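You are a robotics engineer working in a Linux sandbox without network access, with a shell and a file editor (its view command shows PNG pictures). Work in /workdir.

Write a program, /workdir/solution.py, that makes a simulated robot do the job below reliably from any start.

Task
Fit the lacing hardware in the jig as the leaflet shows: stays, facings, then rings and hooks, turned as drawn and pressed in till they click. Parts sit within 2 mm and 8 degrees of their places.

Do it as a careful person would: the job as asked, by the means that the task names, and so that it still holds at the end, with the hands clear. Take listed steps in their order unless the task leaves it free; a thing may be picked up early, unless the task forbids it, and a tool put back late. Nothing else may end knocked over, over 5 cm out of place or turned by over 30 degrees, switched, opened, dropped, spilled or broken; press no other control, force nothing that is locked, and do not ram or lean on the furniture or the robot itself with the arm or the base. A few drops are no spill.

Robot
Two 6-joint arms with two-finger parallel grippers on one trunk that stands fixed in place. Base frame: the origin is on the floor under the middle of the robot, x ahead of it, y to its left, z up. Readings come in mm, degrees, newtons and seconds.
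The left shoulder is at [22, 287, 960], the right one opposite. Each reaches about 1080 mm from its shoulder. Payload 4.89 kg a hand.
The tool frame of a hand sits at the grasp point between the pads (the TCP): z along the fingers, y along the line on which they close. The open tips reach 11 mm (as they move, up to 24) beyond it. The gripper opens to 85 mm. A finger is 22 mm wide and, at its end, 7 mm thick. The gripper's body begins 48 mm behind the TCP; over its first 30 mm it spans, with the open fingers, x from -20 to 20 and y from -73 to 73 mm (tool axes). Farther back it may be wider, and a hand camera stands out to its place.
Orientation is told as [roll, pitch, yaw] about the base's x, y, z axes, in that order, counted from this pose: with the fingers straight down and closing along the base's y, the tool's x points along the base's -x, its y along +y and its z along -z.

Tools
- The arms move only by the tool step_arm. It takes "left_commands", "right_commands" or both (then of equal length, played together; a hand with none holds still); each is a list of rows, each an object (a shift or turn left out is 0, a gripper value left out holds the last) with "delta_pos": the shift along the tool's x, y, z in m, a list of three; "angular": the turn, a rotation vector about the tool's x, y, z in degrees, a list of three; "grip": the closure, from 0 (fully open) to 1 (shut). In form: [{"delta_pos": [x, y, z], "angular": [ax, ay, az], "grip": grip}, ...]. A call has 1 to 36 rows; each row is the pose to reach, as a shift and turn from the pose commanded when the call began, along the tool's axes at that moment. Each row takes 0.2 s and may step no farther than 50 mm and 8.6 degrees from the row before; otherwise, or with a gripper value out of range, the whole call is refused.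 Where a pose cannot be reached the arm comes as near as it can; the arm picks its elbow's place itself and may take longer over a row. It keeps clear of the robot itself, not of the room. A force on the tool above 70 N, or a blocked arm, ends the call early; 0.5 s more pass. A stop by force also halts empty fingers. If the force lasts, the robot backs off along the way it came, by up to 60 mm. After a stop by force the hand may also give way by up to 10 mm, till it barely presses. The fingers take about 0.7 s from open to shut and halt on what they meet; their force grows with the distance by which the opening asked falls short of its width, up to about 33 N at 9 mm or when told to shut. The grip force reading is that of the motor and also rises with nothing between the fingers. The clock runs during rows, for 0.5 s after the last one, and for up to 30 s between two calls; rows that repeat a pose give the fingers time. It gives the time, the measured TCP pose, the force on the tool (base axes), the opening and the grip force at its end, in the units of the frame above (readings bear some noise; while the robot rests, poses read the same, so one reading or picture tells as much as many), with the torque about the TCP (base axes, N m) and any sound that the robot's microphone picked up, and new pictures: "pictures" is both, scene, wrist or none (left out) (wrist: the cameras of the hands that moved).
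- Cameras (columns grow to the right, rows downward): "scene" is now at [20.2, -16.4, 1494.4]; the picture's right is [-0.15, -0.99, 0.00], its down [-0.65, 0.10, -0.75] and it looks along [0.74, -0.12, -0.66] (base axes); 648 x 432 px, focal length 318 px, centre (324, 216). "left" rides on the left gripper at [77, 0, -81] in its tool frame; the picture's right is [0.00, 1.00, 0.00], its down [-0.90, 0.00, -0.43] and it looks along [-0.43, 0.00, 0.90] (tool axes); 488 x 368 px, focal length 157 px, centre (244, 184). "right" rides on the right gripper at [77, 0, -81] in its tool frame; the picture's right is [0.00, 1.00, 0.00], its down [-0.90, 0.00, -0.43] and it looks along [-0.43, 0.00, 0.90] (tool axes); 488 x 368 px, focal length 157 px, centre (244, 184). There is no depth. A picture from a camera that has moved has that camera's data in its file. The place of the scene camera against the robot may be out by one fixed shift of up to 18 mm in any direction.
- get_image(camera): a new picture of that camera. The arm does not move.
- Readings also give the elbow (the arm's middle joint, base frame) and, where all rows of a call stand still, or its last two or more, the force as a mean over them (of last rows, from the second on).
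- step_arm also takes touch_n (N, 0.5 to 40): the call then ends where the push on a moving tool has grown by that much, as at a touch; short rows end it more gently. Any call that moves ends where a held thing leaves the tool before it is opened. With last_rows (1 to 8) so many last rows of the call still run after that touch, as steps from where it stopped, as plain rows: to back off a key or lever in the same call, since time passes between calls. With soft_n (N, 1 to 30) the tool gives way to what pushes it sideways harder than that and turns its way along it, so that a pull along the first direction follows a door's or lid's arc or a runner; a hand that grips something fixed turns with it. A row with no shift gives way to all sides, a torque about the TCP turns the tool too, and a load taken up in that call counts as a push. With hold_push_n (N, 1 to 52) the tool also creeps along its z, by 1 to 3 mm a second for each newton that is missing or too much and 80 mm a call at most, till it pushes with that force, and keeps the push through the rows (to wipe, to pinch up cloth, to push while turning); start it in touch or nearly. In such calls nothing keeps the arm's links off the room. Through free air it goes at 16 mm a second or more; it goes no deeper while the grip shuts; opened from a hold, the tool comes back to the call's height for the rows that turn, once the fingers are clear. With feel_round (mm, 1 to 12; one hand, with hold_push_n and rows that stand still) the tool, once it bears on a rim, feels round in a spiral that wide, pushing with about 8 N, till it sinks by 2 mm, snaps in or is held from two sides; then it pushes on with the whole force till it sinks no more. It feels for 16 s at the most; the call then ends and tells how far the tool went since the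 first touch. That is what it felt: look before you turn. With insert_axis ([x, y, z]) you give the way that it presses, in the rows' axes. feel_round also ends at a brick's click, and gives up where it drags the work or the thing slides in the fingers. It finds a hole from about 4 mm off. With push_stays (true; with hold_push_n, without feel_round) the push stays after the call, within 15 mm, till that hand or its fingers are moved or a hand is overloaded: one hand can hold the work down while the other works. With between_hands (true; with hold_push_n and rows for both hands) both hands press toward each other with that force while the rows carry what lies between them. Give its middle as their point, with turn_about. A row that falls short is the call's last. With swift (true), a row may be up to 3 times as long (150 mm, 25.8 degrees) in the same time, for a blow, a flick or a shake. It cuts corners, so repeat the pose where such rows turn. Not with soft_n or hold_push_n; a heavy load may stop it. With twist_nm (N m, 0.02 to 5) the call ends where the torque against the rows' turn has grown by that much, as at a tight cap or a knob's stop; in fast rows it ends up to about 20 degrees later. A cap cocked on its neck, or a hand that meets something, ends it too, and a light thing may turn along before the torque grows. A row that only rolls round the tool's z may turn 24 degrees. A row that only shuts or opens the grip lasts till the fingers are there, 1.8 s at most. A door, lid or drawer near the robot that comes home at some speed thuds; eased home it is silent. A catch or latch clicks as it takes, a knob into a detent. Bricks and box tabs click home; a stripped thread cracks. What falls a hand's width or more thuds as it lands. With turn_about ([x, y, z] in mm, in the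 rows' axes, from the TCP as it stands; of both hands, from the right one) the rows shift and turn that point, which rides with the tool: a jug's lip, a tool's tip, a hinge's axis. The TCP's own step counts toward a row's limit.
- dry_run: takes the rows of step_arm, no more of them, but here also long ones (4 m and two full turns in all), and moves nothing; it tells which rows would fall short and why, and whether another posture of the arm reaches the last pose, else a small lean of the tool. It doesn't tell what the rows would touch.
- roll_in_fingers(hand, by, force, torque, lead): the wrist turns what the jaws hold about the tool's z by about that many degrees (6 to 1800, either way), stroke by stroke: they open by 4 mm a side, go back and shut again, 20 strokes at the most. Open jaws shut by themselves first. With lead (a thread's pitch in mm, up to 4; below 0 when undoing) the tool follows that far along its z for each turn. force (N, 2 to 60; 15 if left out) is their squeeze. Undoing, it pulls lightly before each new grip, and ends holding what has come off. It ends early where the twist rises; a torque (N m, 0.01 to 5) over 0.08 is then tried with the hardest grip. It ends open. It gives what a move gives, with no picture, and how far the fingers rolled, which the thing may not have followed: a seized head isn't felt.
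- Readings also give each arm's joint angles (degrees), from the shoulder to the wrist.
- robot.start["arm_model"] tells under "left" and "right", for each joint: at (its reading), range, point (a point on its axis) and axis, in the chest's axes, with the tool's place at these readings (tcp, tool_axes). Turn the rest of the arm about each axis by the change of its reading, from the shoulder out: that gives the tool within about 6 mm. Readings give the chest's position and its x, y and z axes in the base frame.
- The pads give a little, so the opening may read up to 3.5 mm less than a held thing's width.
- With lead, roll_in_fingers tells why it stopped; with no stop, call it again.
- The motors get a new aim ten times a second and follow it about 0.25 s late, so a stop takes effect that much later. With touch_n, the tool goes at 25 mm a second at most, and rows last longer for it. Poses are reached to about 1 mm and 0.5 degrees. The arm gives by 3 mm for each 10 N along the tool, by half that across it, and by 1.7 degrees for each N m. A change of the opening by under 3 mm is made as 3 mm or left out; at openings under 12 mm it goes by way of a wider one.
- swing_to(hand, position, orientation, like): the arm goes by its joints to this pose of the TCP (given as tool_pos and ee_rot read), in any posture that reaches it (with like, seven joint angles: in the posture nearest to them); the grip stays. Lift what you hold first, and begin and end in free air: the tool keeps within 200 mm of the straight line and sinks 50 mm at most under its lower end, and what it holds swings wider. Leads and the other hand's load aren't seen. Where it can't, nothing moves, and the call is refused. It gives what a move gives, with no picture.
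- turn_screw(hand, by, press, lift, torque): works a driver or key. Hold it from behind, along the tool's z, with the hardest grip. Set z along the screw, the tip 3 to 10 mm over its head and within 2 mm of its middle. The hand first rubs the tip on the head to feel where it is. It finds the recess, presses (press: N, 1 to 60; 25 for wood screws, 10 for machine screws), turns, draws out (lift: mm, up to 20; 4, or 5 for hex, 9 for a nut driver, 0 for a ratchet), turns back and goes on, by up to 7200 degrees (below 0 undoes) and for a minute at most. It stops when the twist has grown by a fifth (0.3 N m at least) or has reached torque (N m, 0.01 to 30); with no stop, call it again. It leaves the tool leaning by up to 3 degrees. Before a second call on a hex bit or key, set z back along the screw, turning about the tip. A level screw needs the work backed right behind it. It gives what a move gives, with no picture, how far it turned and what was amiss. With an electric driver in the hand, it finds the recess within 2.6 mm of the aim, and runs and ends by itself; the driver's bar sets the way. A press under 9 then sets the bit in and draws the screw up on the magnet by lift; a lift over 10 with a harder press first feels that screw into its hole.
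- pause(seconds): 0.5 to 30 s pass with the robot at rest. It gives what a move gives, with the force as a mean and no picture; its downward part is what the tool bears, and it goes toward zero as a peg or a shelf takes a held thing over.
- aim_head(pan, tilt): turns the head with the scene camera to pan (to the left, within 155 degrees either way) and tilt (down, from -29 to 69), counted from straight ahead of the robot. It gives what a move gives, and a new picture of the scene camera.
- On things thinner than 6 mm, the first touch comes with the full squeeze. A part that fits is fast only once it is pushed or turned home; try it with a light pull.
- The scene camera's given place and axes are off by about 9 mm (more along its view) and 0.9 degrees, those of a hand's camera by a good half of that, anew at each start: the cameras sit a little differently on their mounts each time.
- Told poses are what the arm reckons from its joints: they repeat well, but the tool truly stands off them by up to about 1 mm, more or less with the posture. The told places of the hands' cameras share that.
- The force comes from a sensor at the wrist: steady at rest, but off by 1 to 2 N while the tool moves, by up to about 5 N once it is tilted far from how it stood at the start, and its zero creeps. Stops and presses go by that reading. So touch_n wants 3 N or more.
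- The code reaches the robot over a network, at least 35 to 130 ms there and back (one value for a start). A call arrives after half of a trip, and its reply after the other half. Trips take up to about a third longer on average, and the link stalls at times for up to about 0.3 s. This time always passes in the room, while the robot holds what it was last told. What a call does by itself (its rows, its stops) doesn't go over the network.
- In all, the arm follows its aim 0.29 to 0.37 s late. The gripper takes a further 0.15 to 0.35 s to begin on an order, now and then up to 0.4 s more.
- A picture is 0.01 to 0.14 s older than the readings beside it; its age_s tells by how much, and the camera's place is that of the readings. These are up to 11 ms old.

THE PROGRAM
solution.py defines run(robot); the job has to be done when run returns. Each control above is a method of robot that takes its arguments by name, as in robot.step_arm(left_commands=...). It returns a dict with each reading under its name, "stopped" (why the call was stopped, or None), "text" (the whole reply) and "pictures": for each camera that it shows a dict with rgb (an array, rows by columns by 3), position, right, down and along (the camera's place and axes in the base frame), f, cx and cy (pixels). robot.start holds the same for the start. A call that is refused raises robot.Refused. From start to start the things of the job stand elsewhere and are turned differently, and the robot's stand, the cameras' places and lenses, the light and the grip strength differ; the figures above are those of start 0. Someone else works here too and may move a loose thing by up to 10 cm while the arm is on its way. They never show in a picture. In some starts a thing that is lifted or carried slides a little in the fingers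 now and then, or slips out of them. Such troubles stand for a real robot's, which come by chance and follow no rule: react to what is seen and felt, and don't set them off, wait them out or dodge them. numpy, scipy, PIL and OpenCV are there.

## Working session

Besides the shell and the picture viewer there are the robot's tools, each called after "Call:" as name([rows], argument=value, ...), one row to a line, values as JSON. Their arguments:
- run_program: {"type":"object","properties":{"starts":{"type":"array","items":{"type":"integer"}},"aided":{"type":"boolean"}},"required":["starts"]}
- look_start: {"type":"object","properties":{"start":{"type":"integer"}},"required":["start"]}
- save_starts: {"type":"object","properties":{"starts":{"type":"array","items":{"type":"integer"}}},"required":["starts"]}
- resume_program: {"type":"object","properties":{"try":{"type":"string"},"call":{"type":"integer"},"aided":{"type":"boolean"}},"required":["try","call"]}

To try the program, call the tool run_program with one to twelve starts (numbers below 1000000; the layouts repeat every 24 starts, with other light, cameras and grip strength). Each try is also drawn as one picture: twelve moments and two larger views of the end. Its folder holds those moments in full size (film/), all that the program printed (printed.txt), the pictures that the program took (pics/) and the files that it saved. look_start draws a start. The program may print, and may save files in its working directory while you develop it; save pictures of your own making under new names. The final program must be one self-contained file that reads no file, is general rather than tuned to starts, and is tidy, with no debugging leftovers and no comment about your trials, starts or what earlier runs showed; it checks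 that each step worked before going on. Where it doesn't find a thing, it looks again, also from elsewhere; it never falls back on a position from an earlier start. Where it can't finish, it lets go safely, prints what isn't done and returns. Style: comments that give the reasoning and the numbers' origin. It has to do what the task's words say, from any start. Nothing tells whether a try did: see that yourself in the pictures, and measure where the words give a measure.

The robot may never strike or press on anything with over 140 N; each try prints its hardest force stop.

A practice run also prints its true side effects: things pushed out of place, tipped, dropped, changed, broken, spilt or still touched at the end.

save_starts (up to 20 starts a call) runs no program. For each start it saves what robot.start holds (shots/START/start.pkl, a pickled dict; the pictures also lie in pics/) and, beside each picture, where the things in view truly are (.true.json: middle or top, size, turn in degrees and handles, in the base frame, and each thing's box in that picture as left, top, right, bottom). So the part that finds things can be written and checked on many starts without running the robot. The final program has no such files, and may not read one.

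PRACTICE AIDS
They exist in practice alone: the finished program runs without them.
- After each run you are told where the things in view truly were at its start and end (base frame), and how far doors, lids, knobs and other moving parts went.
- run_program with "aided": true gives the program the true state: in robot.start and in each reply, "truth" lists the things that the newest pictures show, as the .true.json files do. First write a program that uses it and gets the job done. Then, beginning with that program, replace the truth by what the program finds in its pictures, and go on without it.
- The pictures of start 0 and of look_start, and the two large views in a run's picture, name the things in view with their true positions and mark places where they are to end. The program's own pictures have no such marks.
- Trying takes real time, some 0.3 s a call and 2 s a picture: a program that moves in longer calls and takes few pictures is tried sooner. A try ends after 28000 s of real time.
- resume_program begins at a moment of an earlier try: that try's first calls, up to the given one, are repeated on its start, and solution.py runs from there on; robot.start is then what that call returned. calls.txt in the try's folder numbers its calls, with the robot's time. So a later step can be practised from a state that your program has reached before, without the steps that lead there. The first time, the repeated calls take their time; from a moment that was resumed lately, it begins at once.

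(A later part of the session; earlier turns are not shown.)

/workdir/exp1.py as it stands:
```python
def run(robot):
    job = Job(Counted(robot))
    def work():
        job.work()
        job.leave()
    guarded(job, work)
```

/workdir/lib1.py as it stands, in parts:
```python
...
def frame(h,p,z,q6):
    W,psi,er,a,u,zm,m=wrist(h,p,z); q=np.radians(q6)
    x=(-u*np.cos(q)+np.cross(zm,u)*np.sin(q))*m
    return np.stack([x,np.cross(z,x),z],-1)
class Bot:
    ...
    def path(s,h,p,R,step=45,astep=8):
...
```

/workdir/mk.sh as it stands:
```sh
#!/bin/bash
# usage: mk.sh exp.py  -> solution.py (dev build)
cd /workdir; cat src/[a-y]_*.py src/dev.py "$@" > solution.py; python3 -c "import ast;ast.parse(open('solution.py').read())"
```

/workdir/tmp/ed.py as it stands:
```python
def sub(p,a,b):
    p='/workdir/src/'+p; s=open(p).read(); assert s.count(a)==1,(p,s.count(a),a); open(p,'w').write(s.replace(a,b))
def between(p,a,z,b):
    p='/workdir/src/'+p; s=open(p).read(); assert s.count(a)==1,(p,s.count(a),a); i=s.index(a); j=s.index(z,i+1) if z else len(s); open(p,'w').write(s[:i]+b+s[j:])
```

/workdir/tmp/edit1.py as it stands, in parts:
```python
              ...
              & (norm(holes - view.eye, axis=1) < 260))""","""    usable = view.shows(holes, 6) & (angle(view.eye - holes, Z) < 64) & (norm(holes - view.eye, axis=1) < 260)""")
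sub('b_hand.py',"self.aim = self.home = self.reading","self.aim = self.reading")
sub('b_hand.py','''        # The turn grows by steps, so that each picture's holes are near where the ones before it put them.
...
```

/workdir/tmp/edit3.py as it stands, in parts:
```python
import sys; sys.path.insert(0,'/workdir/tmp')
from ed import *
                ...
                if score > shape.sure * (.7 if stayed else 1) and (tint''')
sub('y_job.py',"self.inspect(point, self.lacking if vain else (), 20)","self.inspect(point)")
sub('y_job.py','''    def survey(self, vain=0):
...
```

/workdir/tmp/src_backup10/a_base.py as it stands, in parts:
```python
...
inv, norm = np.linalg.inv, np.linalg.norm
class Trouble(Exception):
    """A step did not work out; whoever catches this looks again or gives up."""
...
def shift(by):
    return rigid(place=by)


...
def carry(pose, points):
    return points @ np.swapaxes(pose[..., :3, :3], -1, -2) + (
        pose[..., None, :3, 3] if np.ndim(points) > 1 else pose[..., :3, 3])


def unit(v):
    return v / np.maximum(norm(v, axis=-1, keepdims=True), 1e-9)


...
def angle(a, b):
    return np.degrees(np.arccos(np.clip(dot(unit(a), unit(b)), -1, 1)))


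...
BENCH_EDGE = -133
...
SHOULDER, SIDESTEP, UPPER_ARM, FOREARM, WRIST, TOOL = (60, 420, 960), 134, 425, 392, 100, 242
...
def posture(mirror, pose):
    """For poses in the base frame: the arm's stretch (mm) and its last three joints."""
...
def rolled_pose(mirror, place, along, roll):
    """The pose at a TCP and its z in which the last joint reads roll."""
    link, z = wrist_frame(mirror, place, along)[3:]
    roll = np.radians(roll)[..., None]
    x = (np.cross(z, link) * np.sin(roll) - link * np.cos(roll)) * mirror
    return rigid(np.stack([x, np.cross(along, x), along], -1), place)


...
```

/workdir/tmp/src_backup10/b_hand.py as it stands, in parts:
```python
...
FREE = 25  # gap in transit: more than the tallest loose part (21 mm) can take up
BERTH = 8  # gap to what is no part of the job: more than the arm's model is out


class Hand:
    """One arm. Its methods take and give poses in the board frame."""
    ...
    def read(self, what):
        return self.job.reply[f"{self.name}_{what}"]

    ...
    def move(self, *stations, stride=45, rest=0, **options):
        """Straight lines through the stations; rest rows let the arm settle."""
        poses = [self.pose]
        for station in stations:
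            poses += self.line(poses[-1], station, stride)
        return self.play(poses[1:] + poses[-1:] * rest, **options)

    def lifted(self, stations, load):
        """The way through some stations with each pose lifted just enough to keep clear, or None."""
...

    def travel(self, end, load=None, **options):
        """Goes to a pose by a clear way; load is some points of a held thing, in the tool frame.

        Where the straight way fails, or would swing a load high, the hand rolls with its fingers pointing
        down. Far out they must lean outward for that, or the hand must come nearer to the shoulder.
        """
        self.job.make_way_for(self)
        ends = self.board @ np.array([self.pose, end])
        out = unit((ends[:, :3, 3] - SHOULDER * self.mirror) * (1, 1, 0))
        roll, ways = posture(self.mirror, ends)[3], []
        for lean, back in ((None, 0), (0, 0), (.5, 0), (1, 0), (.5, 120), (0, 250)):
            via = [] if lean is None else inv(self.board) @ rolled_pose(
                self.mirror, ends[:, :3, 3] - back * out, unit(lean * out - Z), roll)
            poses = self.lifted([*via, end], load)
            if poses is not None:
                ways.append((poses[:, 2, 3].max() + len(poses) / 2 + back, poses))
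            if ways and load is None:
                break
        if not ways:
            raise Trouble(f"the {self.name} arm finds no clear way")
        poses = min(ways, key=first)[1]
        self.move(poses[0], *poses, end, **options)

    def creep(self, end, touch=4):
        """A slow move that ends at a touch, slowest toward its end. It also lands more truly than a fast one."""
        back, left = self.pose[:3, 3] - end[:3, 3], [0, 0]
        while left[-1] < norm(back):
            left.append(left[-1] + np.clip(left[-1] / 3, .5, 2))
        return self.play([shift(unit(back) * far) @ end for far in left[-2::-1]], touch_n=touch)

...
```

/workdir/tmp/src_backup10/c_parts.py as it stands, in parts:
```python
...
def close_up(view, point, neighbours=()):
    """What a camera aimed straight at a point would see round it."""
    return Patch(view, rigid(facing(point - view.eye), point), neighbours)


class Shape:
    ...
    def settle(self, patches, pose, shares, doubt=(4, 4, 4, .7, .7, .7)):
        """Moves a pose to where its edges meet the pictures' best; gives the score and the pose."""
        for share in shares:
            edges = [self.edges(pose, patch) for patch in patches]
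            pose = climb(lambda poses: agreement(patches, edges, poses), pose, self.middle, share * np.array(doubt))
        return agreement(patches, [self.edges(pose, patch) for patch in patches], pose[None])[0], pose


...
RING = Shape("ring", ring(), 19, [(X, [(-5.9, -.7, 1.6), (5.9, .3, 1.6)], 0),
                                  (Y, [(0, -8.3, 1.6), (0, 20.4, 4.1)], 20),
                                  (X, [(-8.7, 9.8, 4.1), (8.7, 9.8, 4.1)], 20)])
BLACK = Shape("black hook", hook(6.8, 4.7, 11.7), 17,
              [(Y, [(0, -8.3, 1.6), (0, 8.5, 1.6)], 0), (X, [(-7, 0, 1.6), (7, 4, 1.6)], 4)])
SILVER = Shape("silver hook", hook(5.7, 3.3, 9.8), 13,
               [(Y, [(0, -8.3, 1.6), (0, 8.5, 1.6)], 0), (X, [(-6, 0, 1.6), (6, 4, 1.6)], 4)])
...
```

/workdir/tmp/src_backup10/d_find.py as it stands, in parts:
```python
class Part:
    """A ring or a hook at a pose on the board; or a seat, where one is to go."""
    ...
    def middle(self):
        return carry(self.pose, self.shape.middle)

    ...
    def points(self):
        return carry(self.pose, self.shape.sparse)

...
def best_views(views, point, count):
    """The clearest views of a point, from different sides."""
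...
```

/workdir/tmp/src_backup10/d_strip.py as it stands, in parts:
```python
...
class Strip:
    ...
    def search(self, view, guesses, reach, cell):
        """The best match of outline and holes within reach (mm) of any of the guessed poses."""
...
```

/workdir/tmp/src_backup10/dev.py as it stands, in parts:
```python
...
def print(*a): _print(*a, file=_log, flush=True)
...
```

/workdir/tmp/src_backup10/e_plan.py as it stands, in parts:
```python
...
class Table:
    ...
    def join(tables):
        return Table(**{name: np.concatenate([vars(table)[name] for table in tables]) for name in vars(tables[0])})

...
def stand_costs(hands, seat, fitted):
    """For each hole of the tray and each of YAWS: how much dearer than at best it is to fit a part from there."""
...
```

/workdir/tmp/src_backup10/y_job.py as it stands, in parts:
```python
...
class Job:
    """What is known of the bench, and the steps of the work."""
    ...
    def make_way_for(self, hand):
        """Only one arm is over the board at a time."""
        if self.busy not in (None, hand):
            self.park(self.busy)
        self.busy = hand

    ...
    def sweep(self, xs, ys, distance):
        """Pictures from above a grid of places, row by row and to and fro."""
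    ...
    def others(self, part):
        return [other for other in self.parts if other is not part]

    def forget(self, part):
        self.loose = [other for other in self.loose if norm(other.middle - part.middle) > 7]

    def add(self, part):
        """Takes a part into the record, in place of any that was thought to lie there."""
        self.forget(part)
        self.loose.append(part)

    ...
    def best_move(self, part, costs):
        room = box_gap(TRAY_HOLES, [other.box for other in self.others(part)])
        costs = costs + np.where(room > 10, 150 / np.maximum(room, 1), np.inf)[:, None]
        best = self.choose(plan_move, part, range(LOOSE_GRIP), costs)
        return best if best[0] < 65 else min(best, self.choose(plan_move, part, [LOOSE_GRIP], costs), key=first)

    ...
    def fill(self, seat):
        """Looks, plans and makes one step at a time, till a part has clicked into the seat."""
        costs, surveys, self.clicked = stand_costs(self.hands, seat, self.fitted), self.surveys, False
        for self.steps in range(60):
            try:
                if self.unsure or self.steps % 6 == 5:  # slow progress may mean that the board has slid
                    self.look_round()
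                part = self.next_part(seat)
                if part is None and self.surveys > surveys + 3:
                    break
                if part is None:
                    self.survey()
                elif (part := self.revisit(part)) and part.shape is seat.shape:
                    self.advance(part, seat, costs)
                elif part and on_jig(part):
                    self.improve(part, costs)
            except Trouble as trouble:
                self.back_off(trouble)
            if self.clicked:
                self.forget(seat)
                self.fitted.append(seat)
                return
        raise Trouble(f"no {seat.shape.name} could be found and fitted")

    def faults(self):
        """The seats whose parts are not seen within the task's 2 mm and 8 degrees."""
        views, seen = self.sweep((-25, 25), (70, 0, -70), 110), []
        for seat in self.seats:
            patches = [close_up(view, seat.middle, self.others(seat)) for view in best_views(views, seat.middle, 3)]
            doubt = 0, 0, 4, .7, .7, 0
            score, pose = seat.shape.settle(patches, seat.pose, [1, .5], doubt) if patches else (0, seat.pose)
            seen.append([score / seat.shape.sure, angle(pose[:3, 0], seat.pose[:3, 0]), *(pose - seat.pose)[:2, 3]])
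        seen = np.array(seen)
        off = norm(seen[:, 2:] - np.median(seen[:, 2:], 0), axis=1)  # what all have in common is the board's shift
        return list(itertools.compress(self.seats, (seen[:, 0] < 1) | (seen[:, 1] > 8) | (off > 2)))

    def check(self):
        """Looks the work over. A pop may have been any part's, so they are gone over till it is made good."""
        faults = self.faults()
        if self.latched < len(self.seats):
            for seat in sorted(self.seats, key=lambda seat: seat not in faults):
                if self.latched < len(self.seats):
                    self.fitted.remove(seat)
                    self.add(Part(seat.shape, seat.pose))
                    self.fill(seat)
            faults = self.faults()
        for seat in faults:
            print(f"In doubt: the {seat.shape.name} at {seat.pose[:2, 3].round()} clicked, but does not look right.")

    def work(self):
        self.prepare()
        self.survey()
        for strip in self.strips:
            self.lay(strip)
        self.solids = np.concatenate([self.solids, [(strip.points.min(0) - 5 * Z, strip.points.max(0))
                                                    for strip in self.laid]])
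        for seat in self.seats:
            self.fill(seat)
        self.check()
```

```bash
cd /workdir && ls -d runs/0[23]* | sed 's/_start.*//' | uniq -c | tr '\n' ' '; cat > tmp/w1.py <<'E'
import re,glob,collections,sys,numpy as np
rows=[]
for f in sorted(sum([glob.glob(f'runs/{r}_*/log.txt') for r in sys.argv[1:]],[])):
    L=open(f).read().split('\n'); last=None
    for i,l in enumerate(L):
        m=re.search(r'inspect .*?-> (rin|sil|bla) \[([^\]]*)\] yaw (-?\d+) t(\d+)',l)
        if m: last=(m[1],np.array(m[2].split(),float),int(m[4]))
        m=re.search(r'DO (shift_part|fit_part) \w+ pick (\d+) width ([\d.]+) kind (\d) cost ([\d.]+)',l)
        if m and last:
            res='ok'; w=None
            for k in L[i+1:i+9]:
                t=re.search(r'took ([\d.]+)',k)
                if t: w=float(t[1])
                if 'let go' in k: break
                if 'fingers shut on' in k: res='lost@grip'; break
                if 'slipped' in k: res='slip@lift' if w is None else 'slip@carry'; break
                if 'trying' in k: res='other'; break
            if res in('ok','slip@carry') and w is not None and abs(w-float(m[3]))>1.5: res='twisted+'+res
            rows.append((m[1],last[0],int(m[4]),last[2],last[1],res,float(m[5]),f))
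C=collections.defaultdict(collections.Counter)
for a,s,k,t,p,res,c,f in rows:
    tc='up' if t<45 else 'side' if t<140 else 'back'
    C[(a[:3],s,k,tc)][res]+=1
for k in sorted(C): print(k,sum(C[k].values()),dict(C[k]))
E_=[r for r in rows if r[4][0]<-98]
print('edge',len(E_),'of',len(rows),collections.Counter(r[5] for r in E_),len({r[7] for r in rows}))
print(collections.Counter((r[1],r[2]) for r in E_))
for r in E_:
    if r[5]!='ok': print(r)
E
python3 tmp/w1.py 030 031 032 034 036
```

```text
      1 runs/020       1 runs/021       1 runs/022       1 runs/023       1 runs/024       1 runs/025       9 runs/026       1 runs/027       1 runs/028       9 runs/029       1 runs/030       1 runs/031      10 runs/032       1 runs/033      10 runs/034      10 runs/035       1 runs/036 ('fit', 'bla', 0, 'up') 42 {'ok': 38, 'lost@grip': 1, 'slip@carry': 2, 'other': 1}
('fit', 'rin', 0, 'up') 155 {'ok': 151, 'slip@lift': 2, 'slip@carry': 2}
('fit', 'rin', 1, 'up') 10 {'ok': 10}
('fit', 'sil', 0, 'up') 125 {'ok': 115, 'other': 1, 'slip@carry': 7, 'lost@grip': 2}
('shi', 'bla', 0, 'back') 1 {'ok': 1}
('shi', 'bla', 0, 'side') 23 {'ok': 23}
('shi', 'bla', 0, 'up') 1 {'ok': 1}
('shi', 'bla', 1, 'back') 1 {'ok': 1}
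('shi', 'bla', 1, 'side') 18 {'ok': 18}
('shi', 'bla', 1, 'up') 1 {'ok': 1}
('shi', 'bla', 3, 'side') 15 {'ok': 13, 'slip@carry': 1, 'twisted+ok': 1}
('shi', 'rin', 0, 'back') 21 {'ok': 21}
('shi', 'rin', 0, 'side') 1 {'ok': 1}
('shi', 'rin', 0, 'up') 60 {'ok': 58, 'lost@grip': 2}
('shi', 'rin', 1, 'back') 2 {'ok': 1, 'lost@grip': 1}
('shi', 'rin', 1, 'side') 62 {'ok': 58, 'slip@carry': 2, 'twisted+ok': 2}
('shi', 'rin', 1, 'up') 1 {'ok': 1}
('shi', 'rin', 2, 'back') 1 {'ok': 1}
('shi', 'rin', 2, 'up') 3 {'twisted+ok': 2, 'ok': 1}
('shi', 'rin', 3, 'side') 28 {'ok': 17, 'twisted+ok': 11}
('shi', 'rin', 3, 'up') 3 {'twisted+ok': 3}
('shi', 'sil', 0, 'back') 6 {'ok': 6}
('shi', 'sil', 0, 'side') 144 {'ok': 135, 'lost@grip': 1, 'slip@carry': 7, 'slip@lift': 1}
('shi', 'sil', 0, 'up') 22 {'ok': 19, 'twisted+ok': 3}
('shi', 'sil', 1, 'back') 5 {'ok': 5}
('shi', 'sil', 1, 'side') 26 {'ok': 24, 'slip@carry': 1, 'lost@grip': 1}
('shi', 'sil', 1, 'up') 2 {'ok': 2}
('shi', 'sil', 3, 'back') 8 {'twisted+slip@carry': 1, 'slip@carry': 1, 'twisted+ok': 2, 'ok': 4}
('shi', 'sil', 3, 'side') 42 {'ok': 39, 'twisted+ok': 2, 'slip@carry': 1}
edge 74 of 829 Counter({'ok': 68, 'twisted+ok': 6}) 22
Counter({('rin', 1): 18, ('sil', 3): 15, ('rin', 3): 12, ('rin', 0): 10, ('bla', 0): 7, ('sil', 0): 6, ('sil', 1): 4, ('bla', 1): 2})
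('shift_part', 'rin', 3, 61, array([-113.4,  -38.7,    5.3]), 'twisted+ok', 145.4, 'runs/032_start52/log.txt')
('shift_part', 'rin', 3, 61, array([-107.4,   -0.6,    4.9]), 'twisted+ok', 140.1, 'runs/032_start53/log.txt')
('shift_part', 'rin', 3, 35, array([-111.5, -213.1,    4. ]), 'twisted+ok', 113.9, 'runs/034_start77/log.txt')
('shift_part', 'rin', 3, 49, array([-110.8,   12.9,    4.5]), 'twisted+ok', 106.4, 'runs/034_start78/log.txt')
('shift_part', 'rin', 3, 60, array([-115.2, -146.8,    5. ]), 'twisted+ok', 151.6, 'runs/034_start80/log.txt')
('shift_part', 'rin', 1, 104, array([-111.3, -105.9,    8.3]), 'twisted+ok', 94.9, 'runs/036_start20/log.txt')
```

```bash
cd /workdir && cat > solution.py <<'E'
def run(robot):
    s = robot.start
    for k in s:
        if k.startswith('right') or k in ('time', 'stopped', 'heard'): print(k, s[k])
E
```

```text
(no output)
```

Call:
resume_program(try="035_start20", call=317, aided=true)

```text
start 20: the program ran to its end; ended at 987 s after 0 calls; force stops 0; side effects: lace ring a1 on the floor; picture: runs/037_start20/film.png
truly, at the start (base frame, mm): white backing stay middle [798.0, 221.0, 777.0], turned -90.0 degrees; leather facing middle [749.0, 221.0, 777.0], turned -90.0 degrees; white backing stay middle [866.0, 221.0, 777.0], turned 90.0 degrees; leather facing middle [915.0, 221.0, 777.0], turned 90.0 degrees; brass lace ring middle [767.0, -185.0, 778.0], turned -90.0 degrees; brass lace ring middle [726.0, -119.0, 767.0], turned -72.0 degrees; brass lace ring middle [767.0, -257.0, 778.0], turned -90.0 degrees; brass lace ring middle [767.0, -293.0, 778.0], turned -90.0 degrees; brass lace ring middle [808.0, -324.0, 768.0], turned -165.0 degrees; brass lace ring middle [884.0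, -342.0, 768.0], turned 63.0 degrees; brass lace ring middle [812.0, -257.0, 778.0], turned -90.0 degrees; silver speed hook middle [850.0, -221.0, 779.0], turned -90.0 degrees; silver speed hook middle [849.0, -152.0, 774.0], turned -41.0 degrees; black locking hook middle [793.0, -355.0, 767.0], turned -52.0 degrees; black locking hook middle [734.0, -67.0, 775.0], turned 76.0 degrees; hardware kit board middle [832.0, 5.0, 769.0], turned -90.0 degrees
truly, at the end (base frame, mm): white backing stay middle [790.0, -21.0, 785.0], turned -90.0 degrees; leather facing middle [790.0, -21.0, 788.0], turned -90.0 degrees; white backing stay middle [874.0, -21.0, 785.0], turned 90.0 degrees; leather facing middle [875.0, -21.0, 788.0], turned 90.0 degrees; brass lace ring middle [857.0, 64.0, 789.0], turned 90.0 degrees; brass lace ring middle [809.0, 40.0, 789.0], turned -90.0 degrees; brass lace ring middle [809.0, 64.0, 789.0], turned -90.0 degrees; brass lace ring middle [884.0, -342.0, 768.0], turned 63.0 degrees; brass lace ring middle [857.0, 40.0, 789.0], turned 89.0 degrees; silver speed hook middle [959.0, -169.0, 766.0], turned -74.0 degrees; silver speed hook middle [851.0, -221.0, 779.0], turned -90.0 degrees; silver speed hook middle [895.0, -221.0, 779.0], turned -84.0 degrees; silver speed hook middle [943.0, -264.0, 766.0], turned -103.0 degrees; silver speed hook middle [849.0, -152.0, 774.0], turned -41.0 degrees; black locking hook middle [793.0, -355.0, 767.0], turned -52.0 degrees; black locking hook middle [734.0, -67.0, 775.0], turned 76.0 degrees
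truly, parts that move: count key slides from 0 (shut) to 6 (open) mm: -0 at the start, -0 to -0 on the way, -0 at the end; zero key slides from 0 (shut) to 6 (open) mm: -0 at the start, -0 to -0 on the way, -0 at the end
stopped stopped in row 7 (right hand): the held thing left the tool; the commanded pose is now the measured one
time 986.5
right_tool_pos [717.6, -138.1, 809.1]
right_ee_rot [15.5, -0.6, -117.9]
right_force [-1.0, 0.4, -0.1]
right_torque [-0.09, -0.13, 0.03]
right_width 23.7
right_grasp_force 0.0
right_joint angles [16.2, 40.3, 0.0, 91.4, 142.6, 101.1, 132.9]
right_elbow [322.0, -337.0, 1284.0]
right joints allow a turn about the tool's z of [40.0, -300.0]
```

```bash
cd /workdir && python3 - <<'E'
import sys; sys.path.insert(0,'/workdir/tmp')
from ed import *
between('b_hand.py','    def travel(self, end, load=None, **options):','    def creep(','''    def ways(self, lead, end, load):
        """Clear ways to a pose, by way of some leading stations, each with its cost.

        Where the straight way fails, or would swing a load high, the hand rolls with its fingers pointing
        down. Far out they must lean outward for that, or the hand must come nearer to the shoulder.
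        """
        ends = self.board @ np.array([self.pose, *lead, end][-2:])
        out = unit((ends[:, :3, 3] - SHOULDER * self.mirror) * (1, 1, 0))
        roll, ways = posture(self.mirror, ends)[3], []
        for lean, back in ((None, 0), (0, 0), (.5, 0), (1, 0), (.5, 120), (0, 250)):
            via = [] if lean is None else inv(self.board) @ rolled_pose(
                self.mirror, ends[:, :3, 3] - back * out, unit(lean * out - Z), roll)
            poses = self.lifted([*lead, *via, end], load)
            if poses is not None:
                ways.append((poses[:, 2, 3].max() + len(poses) / 2 + back, poses))
            if ways and load is None:
                break
        return ways

    def travel(self, end, load=None, **options):
        """Goes to a pose by a clear way; load is some points of a held thing, in the tool frame."""
        self.job.make_way_for(self)
        inward = 0 if load is None else INLAND - carry(self.pose, load)[:, 0].mean()
        ways = self.ways([shift(X * inward) @ self.pose], end, load) if inward > 20 else []
        ways = ways or self.ways([], end, load)
        if not ways:
            raise Trouble(f"the {self.name} arm finds no clear way")
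        poses = min(ways, key=first)[1]
        self.move(poses[0], *poses, end, **options)

''')
sub('b_hand.py','''BERTH = 8  # gap to what is no part of the job: more than the arm's model is out
''','''BERTH = 8  # gap to what is no part of the job: more than the arm's model is out
# A thing that is let fall rolls by up to 25 mm. So one from the bench's edge is brought this far in before it is turned.
INLAND = BENCH_EDGE + 68
''')
sub('b_hand.py','''# A thing that is let fall rolls by up to 25 mm. So one from the bench's edge is brought this far in before it is turned.
''','''# A part that drops rolls by up to 25 mm. So one from the bench's edge is brought this far in before it is turned.
''')
sub('y_job.py','''        """Looks, plans and makes one step at a time, till a part has clicked into the seat."""
''','''        """Looks, plans and makes one step at a time, till a part has clicked into the seat or it is no use."""
''')
sub('y_job.py','''        raise Trouble(f"no {seat.shape.name} could be found and fitted")
''','''        print(f"No {seat.shape.name} could be found and fitted at {seat.pose[:2, 3].round()}.")
''')
between('y_job.py','    def faults(self):','    def work(self):','''    def faults(self):
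        """The filled seats whose parts are not seen within the task's 2 mm and 8 degrees."""
        views, seen = self.sweep((-25, 25), (70, 0, -70), 110), []
        for seat in self.fitted:
            patches = [close_up(view, seat.middle, self.others(seat)) for view in best_views(views, seat.middle, 3)]
            doubt = 0, 0, 4, .7, .7, 0
            score, pose = seat.shape.settle(patches, seat.pose, [1, .5], doubt) if patches else (0, seat.pose)
            seen.append([score / seat.shape.sure, angle(pose[:3, 0], seat.pose[:3, 0]), *(pose - seat.pose)[:2, 3]])
        seen = np.reshape(seen, (-1, 4))
        off = norm(seen[:, 2:] - np.median(seen[:, 2:], 0), axis=1)  # what all have in common is the board's shift
        return list(itertools.compress(self.fitted, (seen[:, 0] < 1) | (seen[:, 1] > 8) | (off > 2)))

    def check(self):
        """Looks the work over. A pop may have been any part's, so they are gone over till it is made good."""
        faults = self.faults()
        if self.latched < len(self.fitted):
            for seat in sorted(self.fitted, key=lambda seat: seat not in faults):
                if self.latched < len(self.fitted):
                    self.fitted.remove(seat)
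                    self.add(Part(seat.shape, seat.pose))
                    self.fill(seat)
            faults = self.faults()
        for seat in faults:
            print(f"In doubt: the {seat.shape.name} at {seat.pose[:2, 3].round()} clicked, but does not look right.")

''')
sub('y_job.py','''        for seat in self.seats:
            self.fill(seat)
        self.check()
''','''        for seat in 2 * self.seats:  # a part that is not to be had at first may be, once the others are out of its way
            if seat not in self.fitted:
                self.fill(seat)
        self.check()
''')
E
cat > tmp/w2.py <<'E'
"""offline: carry paths from the edge, old against new"""
import sys,pickle,glob,time,os
os.chdir('/workdir/tmp')
src=''.join(open(f).read() for f in sorted(glob.glob('/workdir/src/[a-y]_*.py')))
exec(src)
np.set_printoptions(precision=0, suppress=True, linewidth=200)
SHAPES = {s.name: s for s in (RING, BLACK, SILVER)}
class R:
    Refused=Exception
    start={f'{h}_{k}':v for h in('left','right') for k,v in(('ee_rot',[0,0,0]),('tool_pos',[500,0,1000]))}
def load(name):
    job=Job(R()); st=pickle.load(open(name,'rb')); job.__dict__.update(st['job'])
    for h,d in zip(job.hands,st['hands']): h.__dict__.update(d)
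    job.busy=st['busy'] and getattr(job,st['busy'])
    job.loose=[Part(SHAPES[n],p) for n,p in st['loose']]; job.fitted=job.seats[:st['fitted']]; return job
for f in sys.argv[1:]:
    job=load('/workdir/runs/'+f); seat=job.seats[len(job.fitted)]; costs=stand_costs(job.hands,seat,job.fitted)
    for part in [p for p in job.loose if p.middle[0]<-90]:
        c,hand,way=job.best_move(part,costs)
        if way is None: print(f,part.middle,'no grasp'); continue
        keep=job.loose; job.forget(part); aim=hand.aim
        hand.aim=hand.board@shift(13*Z)@way.tool; hand.opening=way.width-4; L=carry(inv(way.tool),part.points[::8]); end=shift(Z*(max(way.sink,0)+9))@way.goal
        inward=INLAND-carry(hand.pose,L)[:,0].mean(); out=[]
        for lead in ([],[shift(X*inward)@hand.pose]):
            t=time.time(); W=hand.ways(lead,end,L)
            if not W: out.append('none'); continue
            P=carry(min(W,key=first)[1],L); x=P[...,0].mean(1); z=P[...,2].min(1)
            out.append(f'rows {len(x)} near edge {(x<-90).sum()} minx {x.min():.0f} z there {z[x<-90].max():.0f} zmax {z.max():.0f} t {time.time()-t:.1f}')
        print(f[4:],part.shape.name[:3],part.middle[:2],' | '.join(out)); job.loose=keep; hand.aim=aim; hand.opening=50
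E
python3 tmp/w2.py 036_start20/seat6.pkl 034_start80/seat4.pkl 034_start81/seat4.pkl 034_start75/seat6.pkl 034_start73/seat7.pkl 034_start78/seat8.pkl 034_start48/seat8.pkl
```

```text
start20/seat6.pkl bla [-98. -47.] rows 16 near edge 3 minx -97 z there 28 zmax 35 t 0.2 | rows 19 near edge 1 minx -97 z there 29 zmax 43 t 0.2
036_start20/seat6.pkl [-106.  -98.    7.] no grasp
start80/seat4.pkl rin [-115. -147.] rows 13 near edge 4 minx -113 z there 30 zmax 30 t 0.2 | rows 17 near edge 2 minx -113 z there 32 zmax 36 t 0.2
start80/seat4.pkl rin [-114. -261.] rows 20 near edge 6 minx -117 z there 31 zmax 33 t 0.2 | none
start80/seat4.pkl sil [-105. -219.] rows 25 near edge 10 minx -107 z there 33 zmax 36 t 0.2 | rows 28 near edge 2 minx -107 z there 29 zmax 35 t 0.2
start81/seat4.pkl bla [-123. -178.] rows 15 near edge 8 minx -120 z there 32 zmax 33 t 0.1 | rows 19 near edge 3 minx -120 z there 29 zmax 31 t 0.1
start81/seat4.pkl rin [-120.  -85.] rows 15 near edge 5 minx -122 z there 27 zmax 32 t 0.1 | rows 18 near edge 3 minx -122 z there 32 zmax 42 t 0.1
start81/seat4.pkl sil [-115. -242.] rows 7 near edge 2 minx -112 z there 31 zmax 33 t 0.1 | rows 11 near edge 2 minx -112 z there 29 zmax 33 t 0.1
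034_start81/seat4.pkl [-114.  -64.    9.] no grasp
start75/seat6.pkl rin [-131. -251.] rows 24 near edge 16 minx -130 z there 35 zmax 39 t 0.1 | rows 34 near edge 6 minx -130 z there 30 zmax 33 t 0.1
start73/seat7.pkl sil [-111.  -99.] rows 13 near edge 4 minx -114 z there 23 zmax 31 t 0.1 | rows 17 near edge 2 minx -114 z there 23 zmax 45 t 0.1
start73/seat7.pkl sil [-120. -285.] rows 13 near edge 7 minx -119 z there 29 zmax 32 t 0.1 | none
start73/seat7.pkl sil [ -97. -342.] rows 18 near edge 5 minx -97 z there 28 zmax 31 t 0.1 | rows 21 near edge 1 minx -97 z there 13 zmax 31 t 0.1
start73/seat7.pkl bla [-122.   31.] rows 16 near edge 9 minx -122 z there 26 zmax 33 t 0.1 | rows 20 near edge 3 minx -122 z there 32 zmax 43 t 0.1
start78/seat8.pkl sil [-105. -194.] rows 14 near edge 3 minx -106 z there 29 zmax 31 t 0.1 | rows 22 near edge 2 minx -106 z there 29 zmax 31 t 0.1
start48/seat8.pkl sil [-107. -202.] rows 9 near edge 1 minx -105 z there 28 zmax 32 t 0.1 | rows 10 near edge 2 minx -105 z there 29 zmax 33 t 0.1
start48/seat8.pkl sil [-100.   64.] rows 23 near edge 8 minx -100 z there 27 zmax 43 t 0.1 | rows 26 near edge 1 minx -100 z there 29 zmax 45 t 0.1
start48/seat8.pkl sil [-106. -244.] rows 12 near edge 3 minx -108 z there 29 zmax 32 t 0.1 | rows 15 near edge 2 minx -108 z there 29 zmax 32 t 0.1
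```

```bash
cd /workdir && python3 - <<'E'
import sys; sys.path.insert(0,'/workdir/tmp')
from ed import *
sub('b_hand.py','''        ways = self.ways([shift(X * inward) @ self.pose], end, load) if inward > 20 else []
        ways = ways or self.ways([], end, load)
        if not ways:
            raise Trouble(f"the {self.name} arm finds no clear way")
        poses = min(ways, key=first)[1]
        self.move(poses[0], *poses, end, **options)
''','''        for lead in [[shift(X * far) @ self.pose] for far in np.arange(inward, 20, -12)] + [[]]:
            if ways := self.ways(lead, end, load):
                poses = min(ways, key=first)[1]
                self.move(poses[0], *poses, end, **options)
                return
        raise Trouble(f"the {self.name} arm finds no clear way")
''')
E
sed -i 's/for lead in (\[\],\[shift(X\*inward)@hand.pose\]):/for lead in [[shift(X * far) @ hand.pose] for far in np.arange(inward, 20, -12)]:/' tmp/w2.py; python3 tmp/w2.py 034_start80/seat4.pkl 034_start73/seat7.pkl | cut -c1-250; sed -n '/^def save_state/,$p' src/dev.py | head -5; cat exp2.py
```

```text
start80/seat4.pkl rin [-115. -147.] rows 17 near edge 2 minx -113 z there 32 zmax 36 t 0.2 | rows 16 near edge 2 minx -113 z there 32 zmax 36 t 0.2 | rows 15 near edge 2 minx -113 z there 32 zmax 33 t 0.2
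start80/seat4.pkl rin [-114. -261.] none | rows 23 near edge 3 minx -117 z there 29 zmax 32 t 0.2 | rows 22 near edge 2 minx -117 z there 28 zmax 32 t 0.1
start80/seat4.pkl sil [-105. -219.] rows 28 near edge 2 minx -107 z there 29 zmax 35 t 0.2 | rows 28 near edge 2 minx -107 z there 29 zmax 35 t 0.2
start73/seat7.pkl sil [-111.  -99.] rows 17 near edge 2 minx -114 z there 23 zmax 45 t 0.2 | rows 16 near edge 2 minx -114 z there 24 zmax 42 t 0.1 | rows 15 near edge 2 minx -114 z there 24 zmax 41 t 0.2
start73/seat7.pkl sil [-120. -285.] none | rows 16 near edge 3 minx -119 z there 31 zmax 32 t 0.2 | rows 15 near edge 2 minx -119 z there 28 zmax 32 t 0.1
start73/seat7.pkl sil [ -97. -342.] rows 21 near edge 1 minx -97 z there 13 zmax 31 t 0.1 | rows 20 near edge 1 minx -97 z there 13 zmax 31 t 0.1
start73/seat7.pkl bla [-122.   31.] rows 20 near edge 3 minx -122 z there 32 zmax 43 t 0.2 | rows 20 near edge 3 minx -122 z there 22 zmax 41 t 0.2 | rows 19 near edge 3 minx -122 z there 26 zmax 41 t 0.2 | rows 18 near edge 7 minx -122 z there 25 zm
def save_state(job, name):
    d = {k: v for k, v in job.__dict__.items() if k not in ('left', 'right', 'hands', 'busy', 'robot', 'reply', 'seats', 'loose', 'fitted', 'strips', 'laid')}
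    st = dict(job=d, busy=job.busy and job.busy.name, hands=[{k: v for k, v in h.__dict__.items() if k != 'job'} for h in job.hands],
              loose=[(p.shape.name, p.pose) for p in job.loose], fitted=len(job.fitted), strips=[s.pose for s in job.strips], laid=len(job.laid), calls=job.robot.calls)
    _pk.dump(st, open(name, 'wb'))
def run(robot):
    job = load_state(robot, '/workdir/runs/032_start49/seat2.pkl')
    loud = [False]
    wrap(Job, 'drive', before=lambda *a: loud.__setitem__(0, True), after=lambda *a: loud.__setitem__(0, False))
    def after(h, r, poses, again=True, **k):
        if loud[0]:
            print('PLAY', len(poses), k, 'aim', h.pose[:3, 3], 'meas', h.measured[:3, 3], 'F', h.read('force'), h.read('width'), h.read('grasp_force'), job.reply['time'], job.reply.get('heard'))
            if 'hold_push_n' in k: print(job.reply['text'])
    wrap(Hand, 'play', after=after)
    def work():
        for s in job.seats[2:5]: job.fill(s)
    guarded(job, work)
```

```bash
cd /workdir && cp -r src tmp/src_backup11 && ./mk.sh exp1.py
```

```text
(no output)
```

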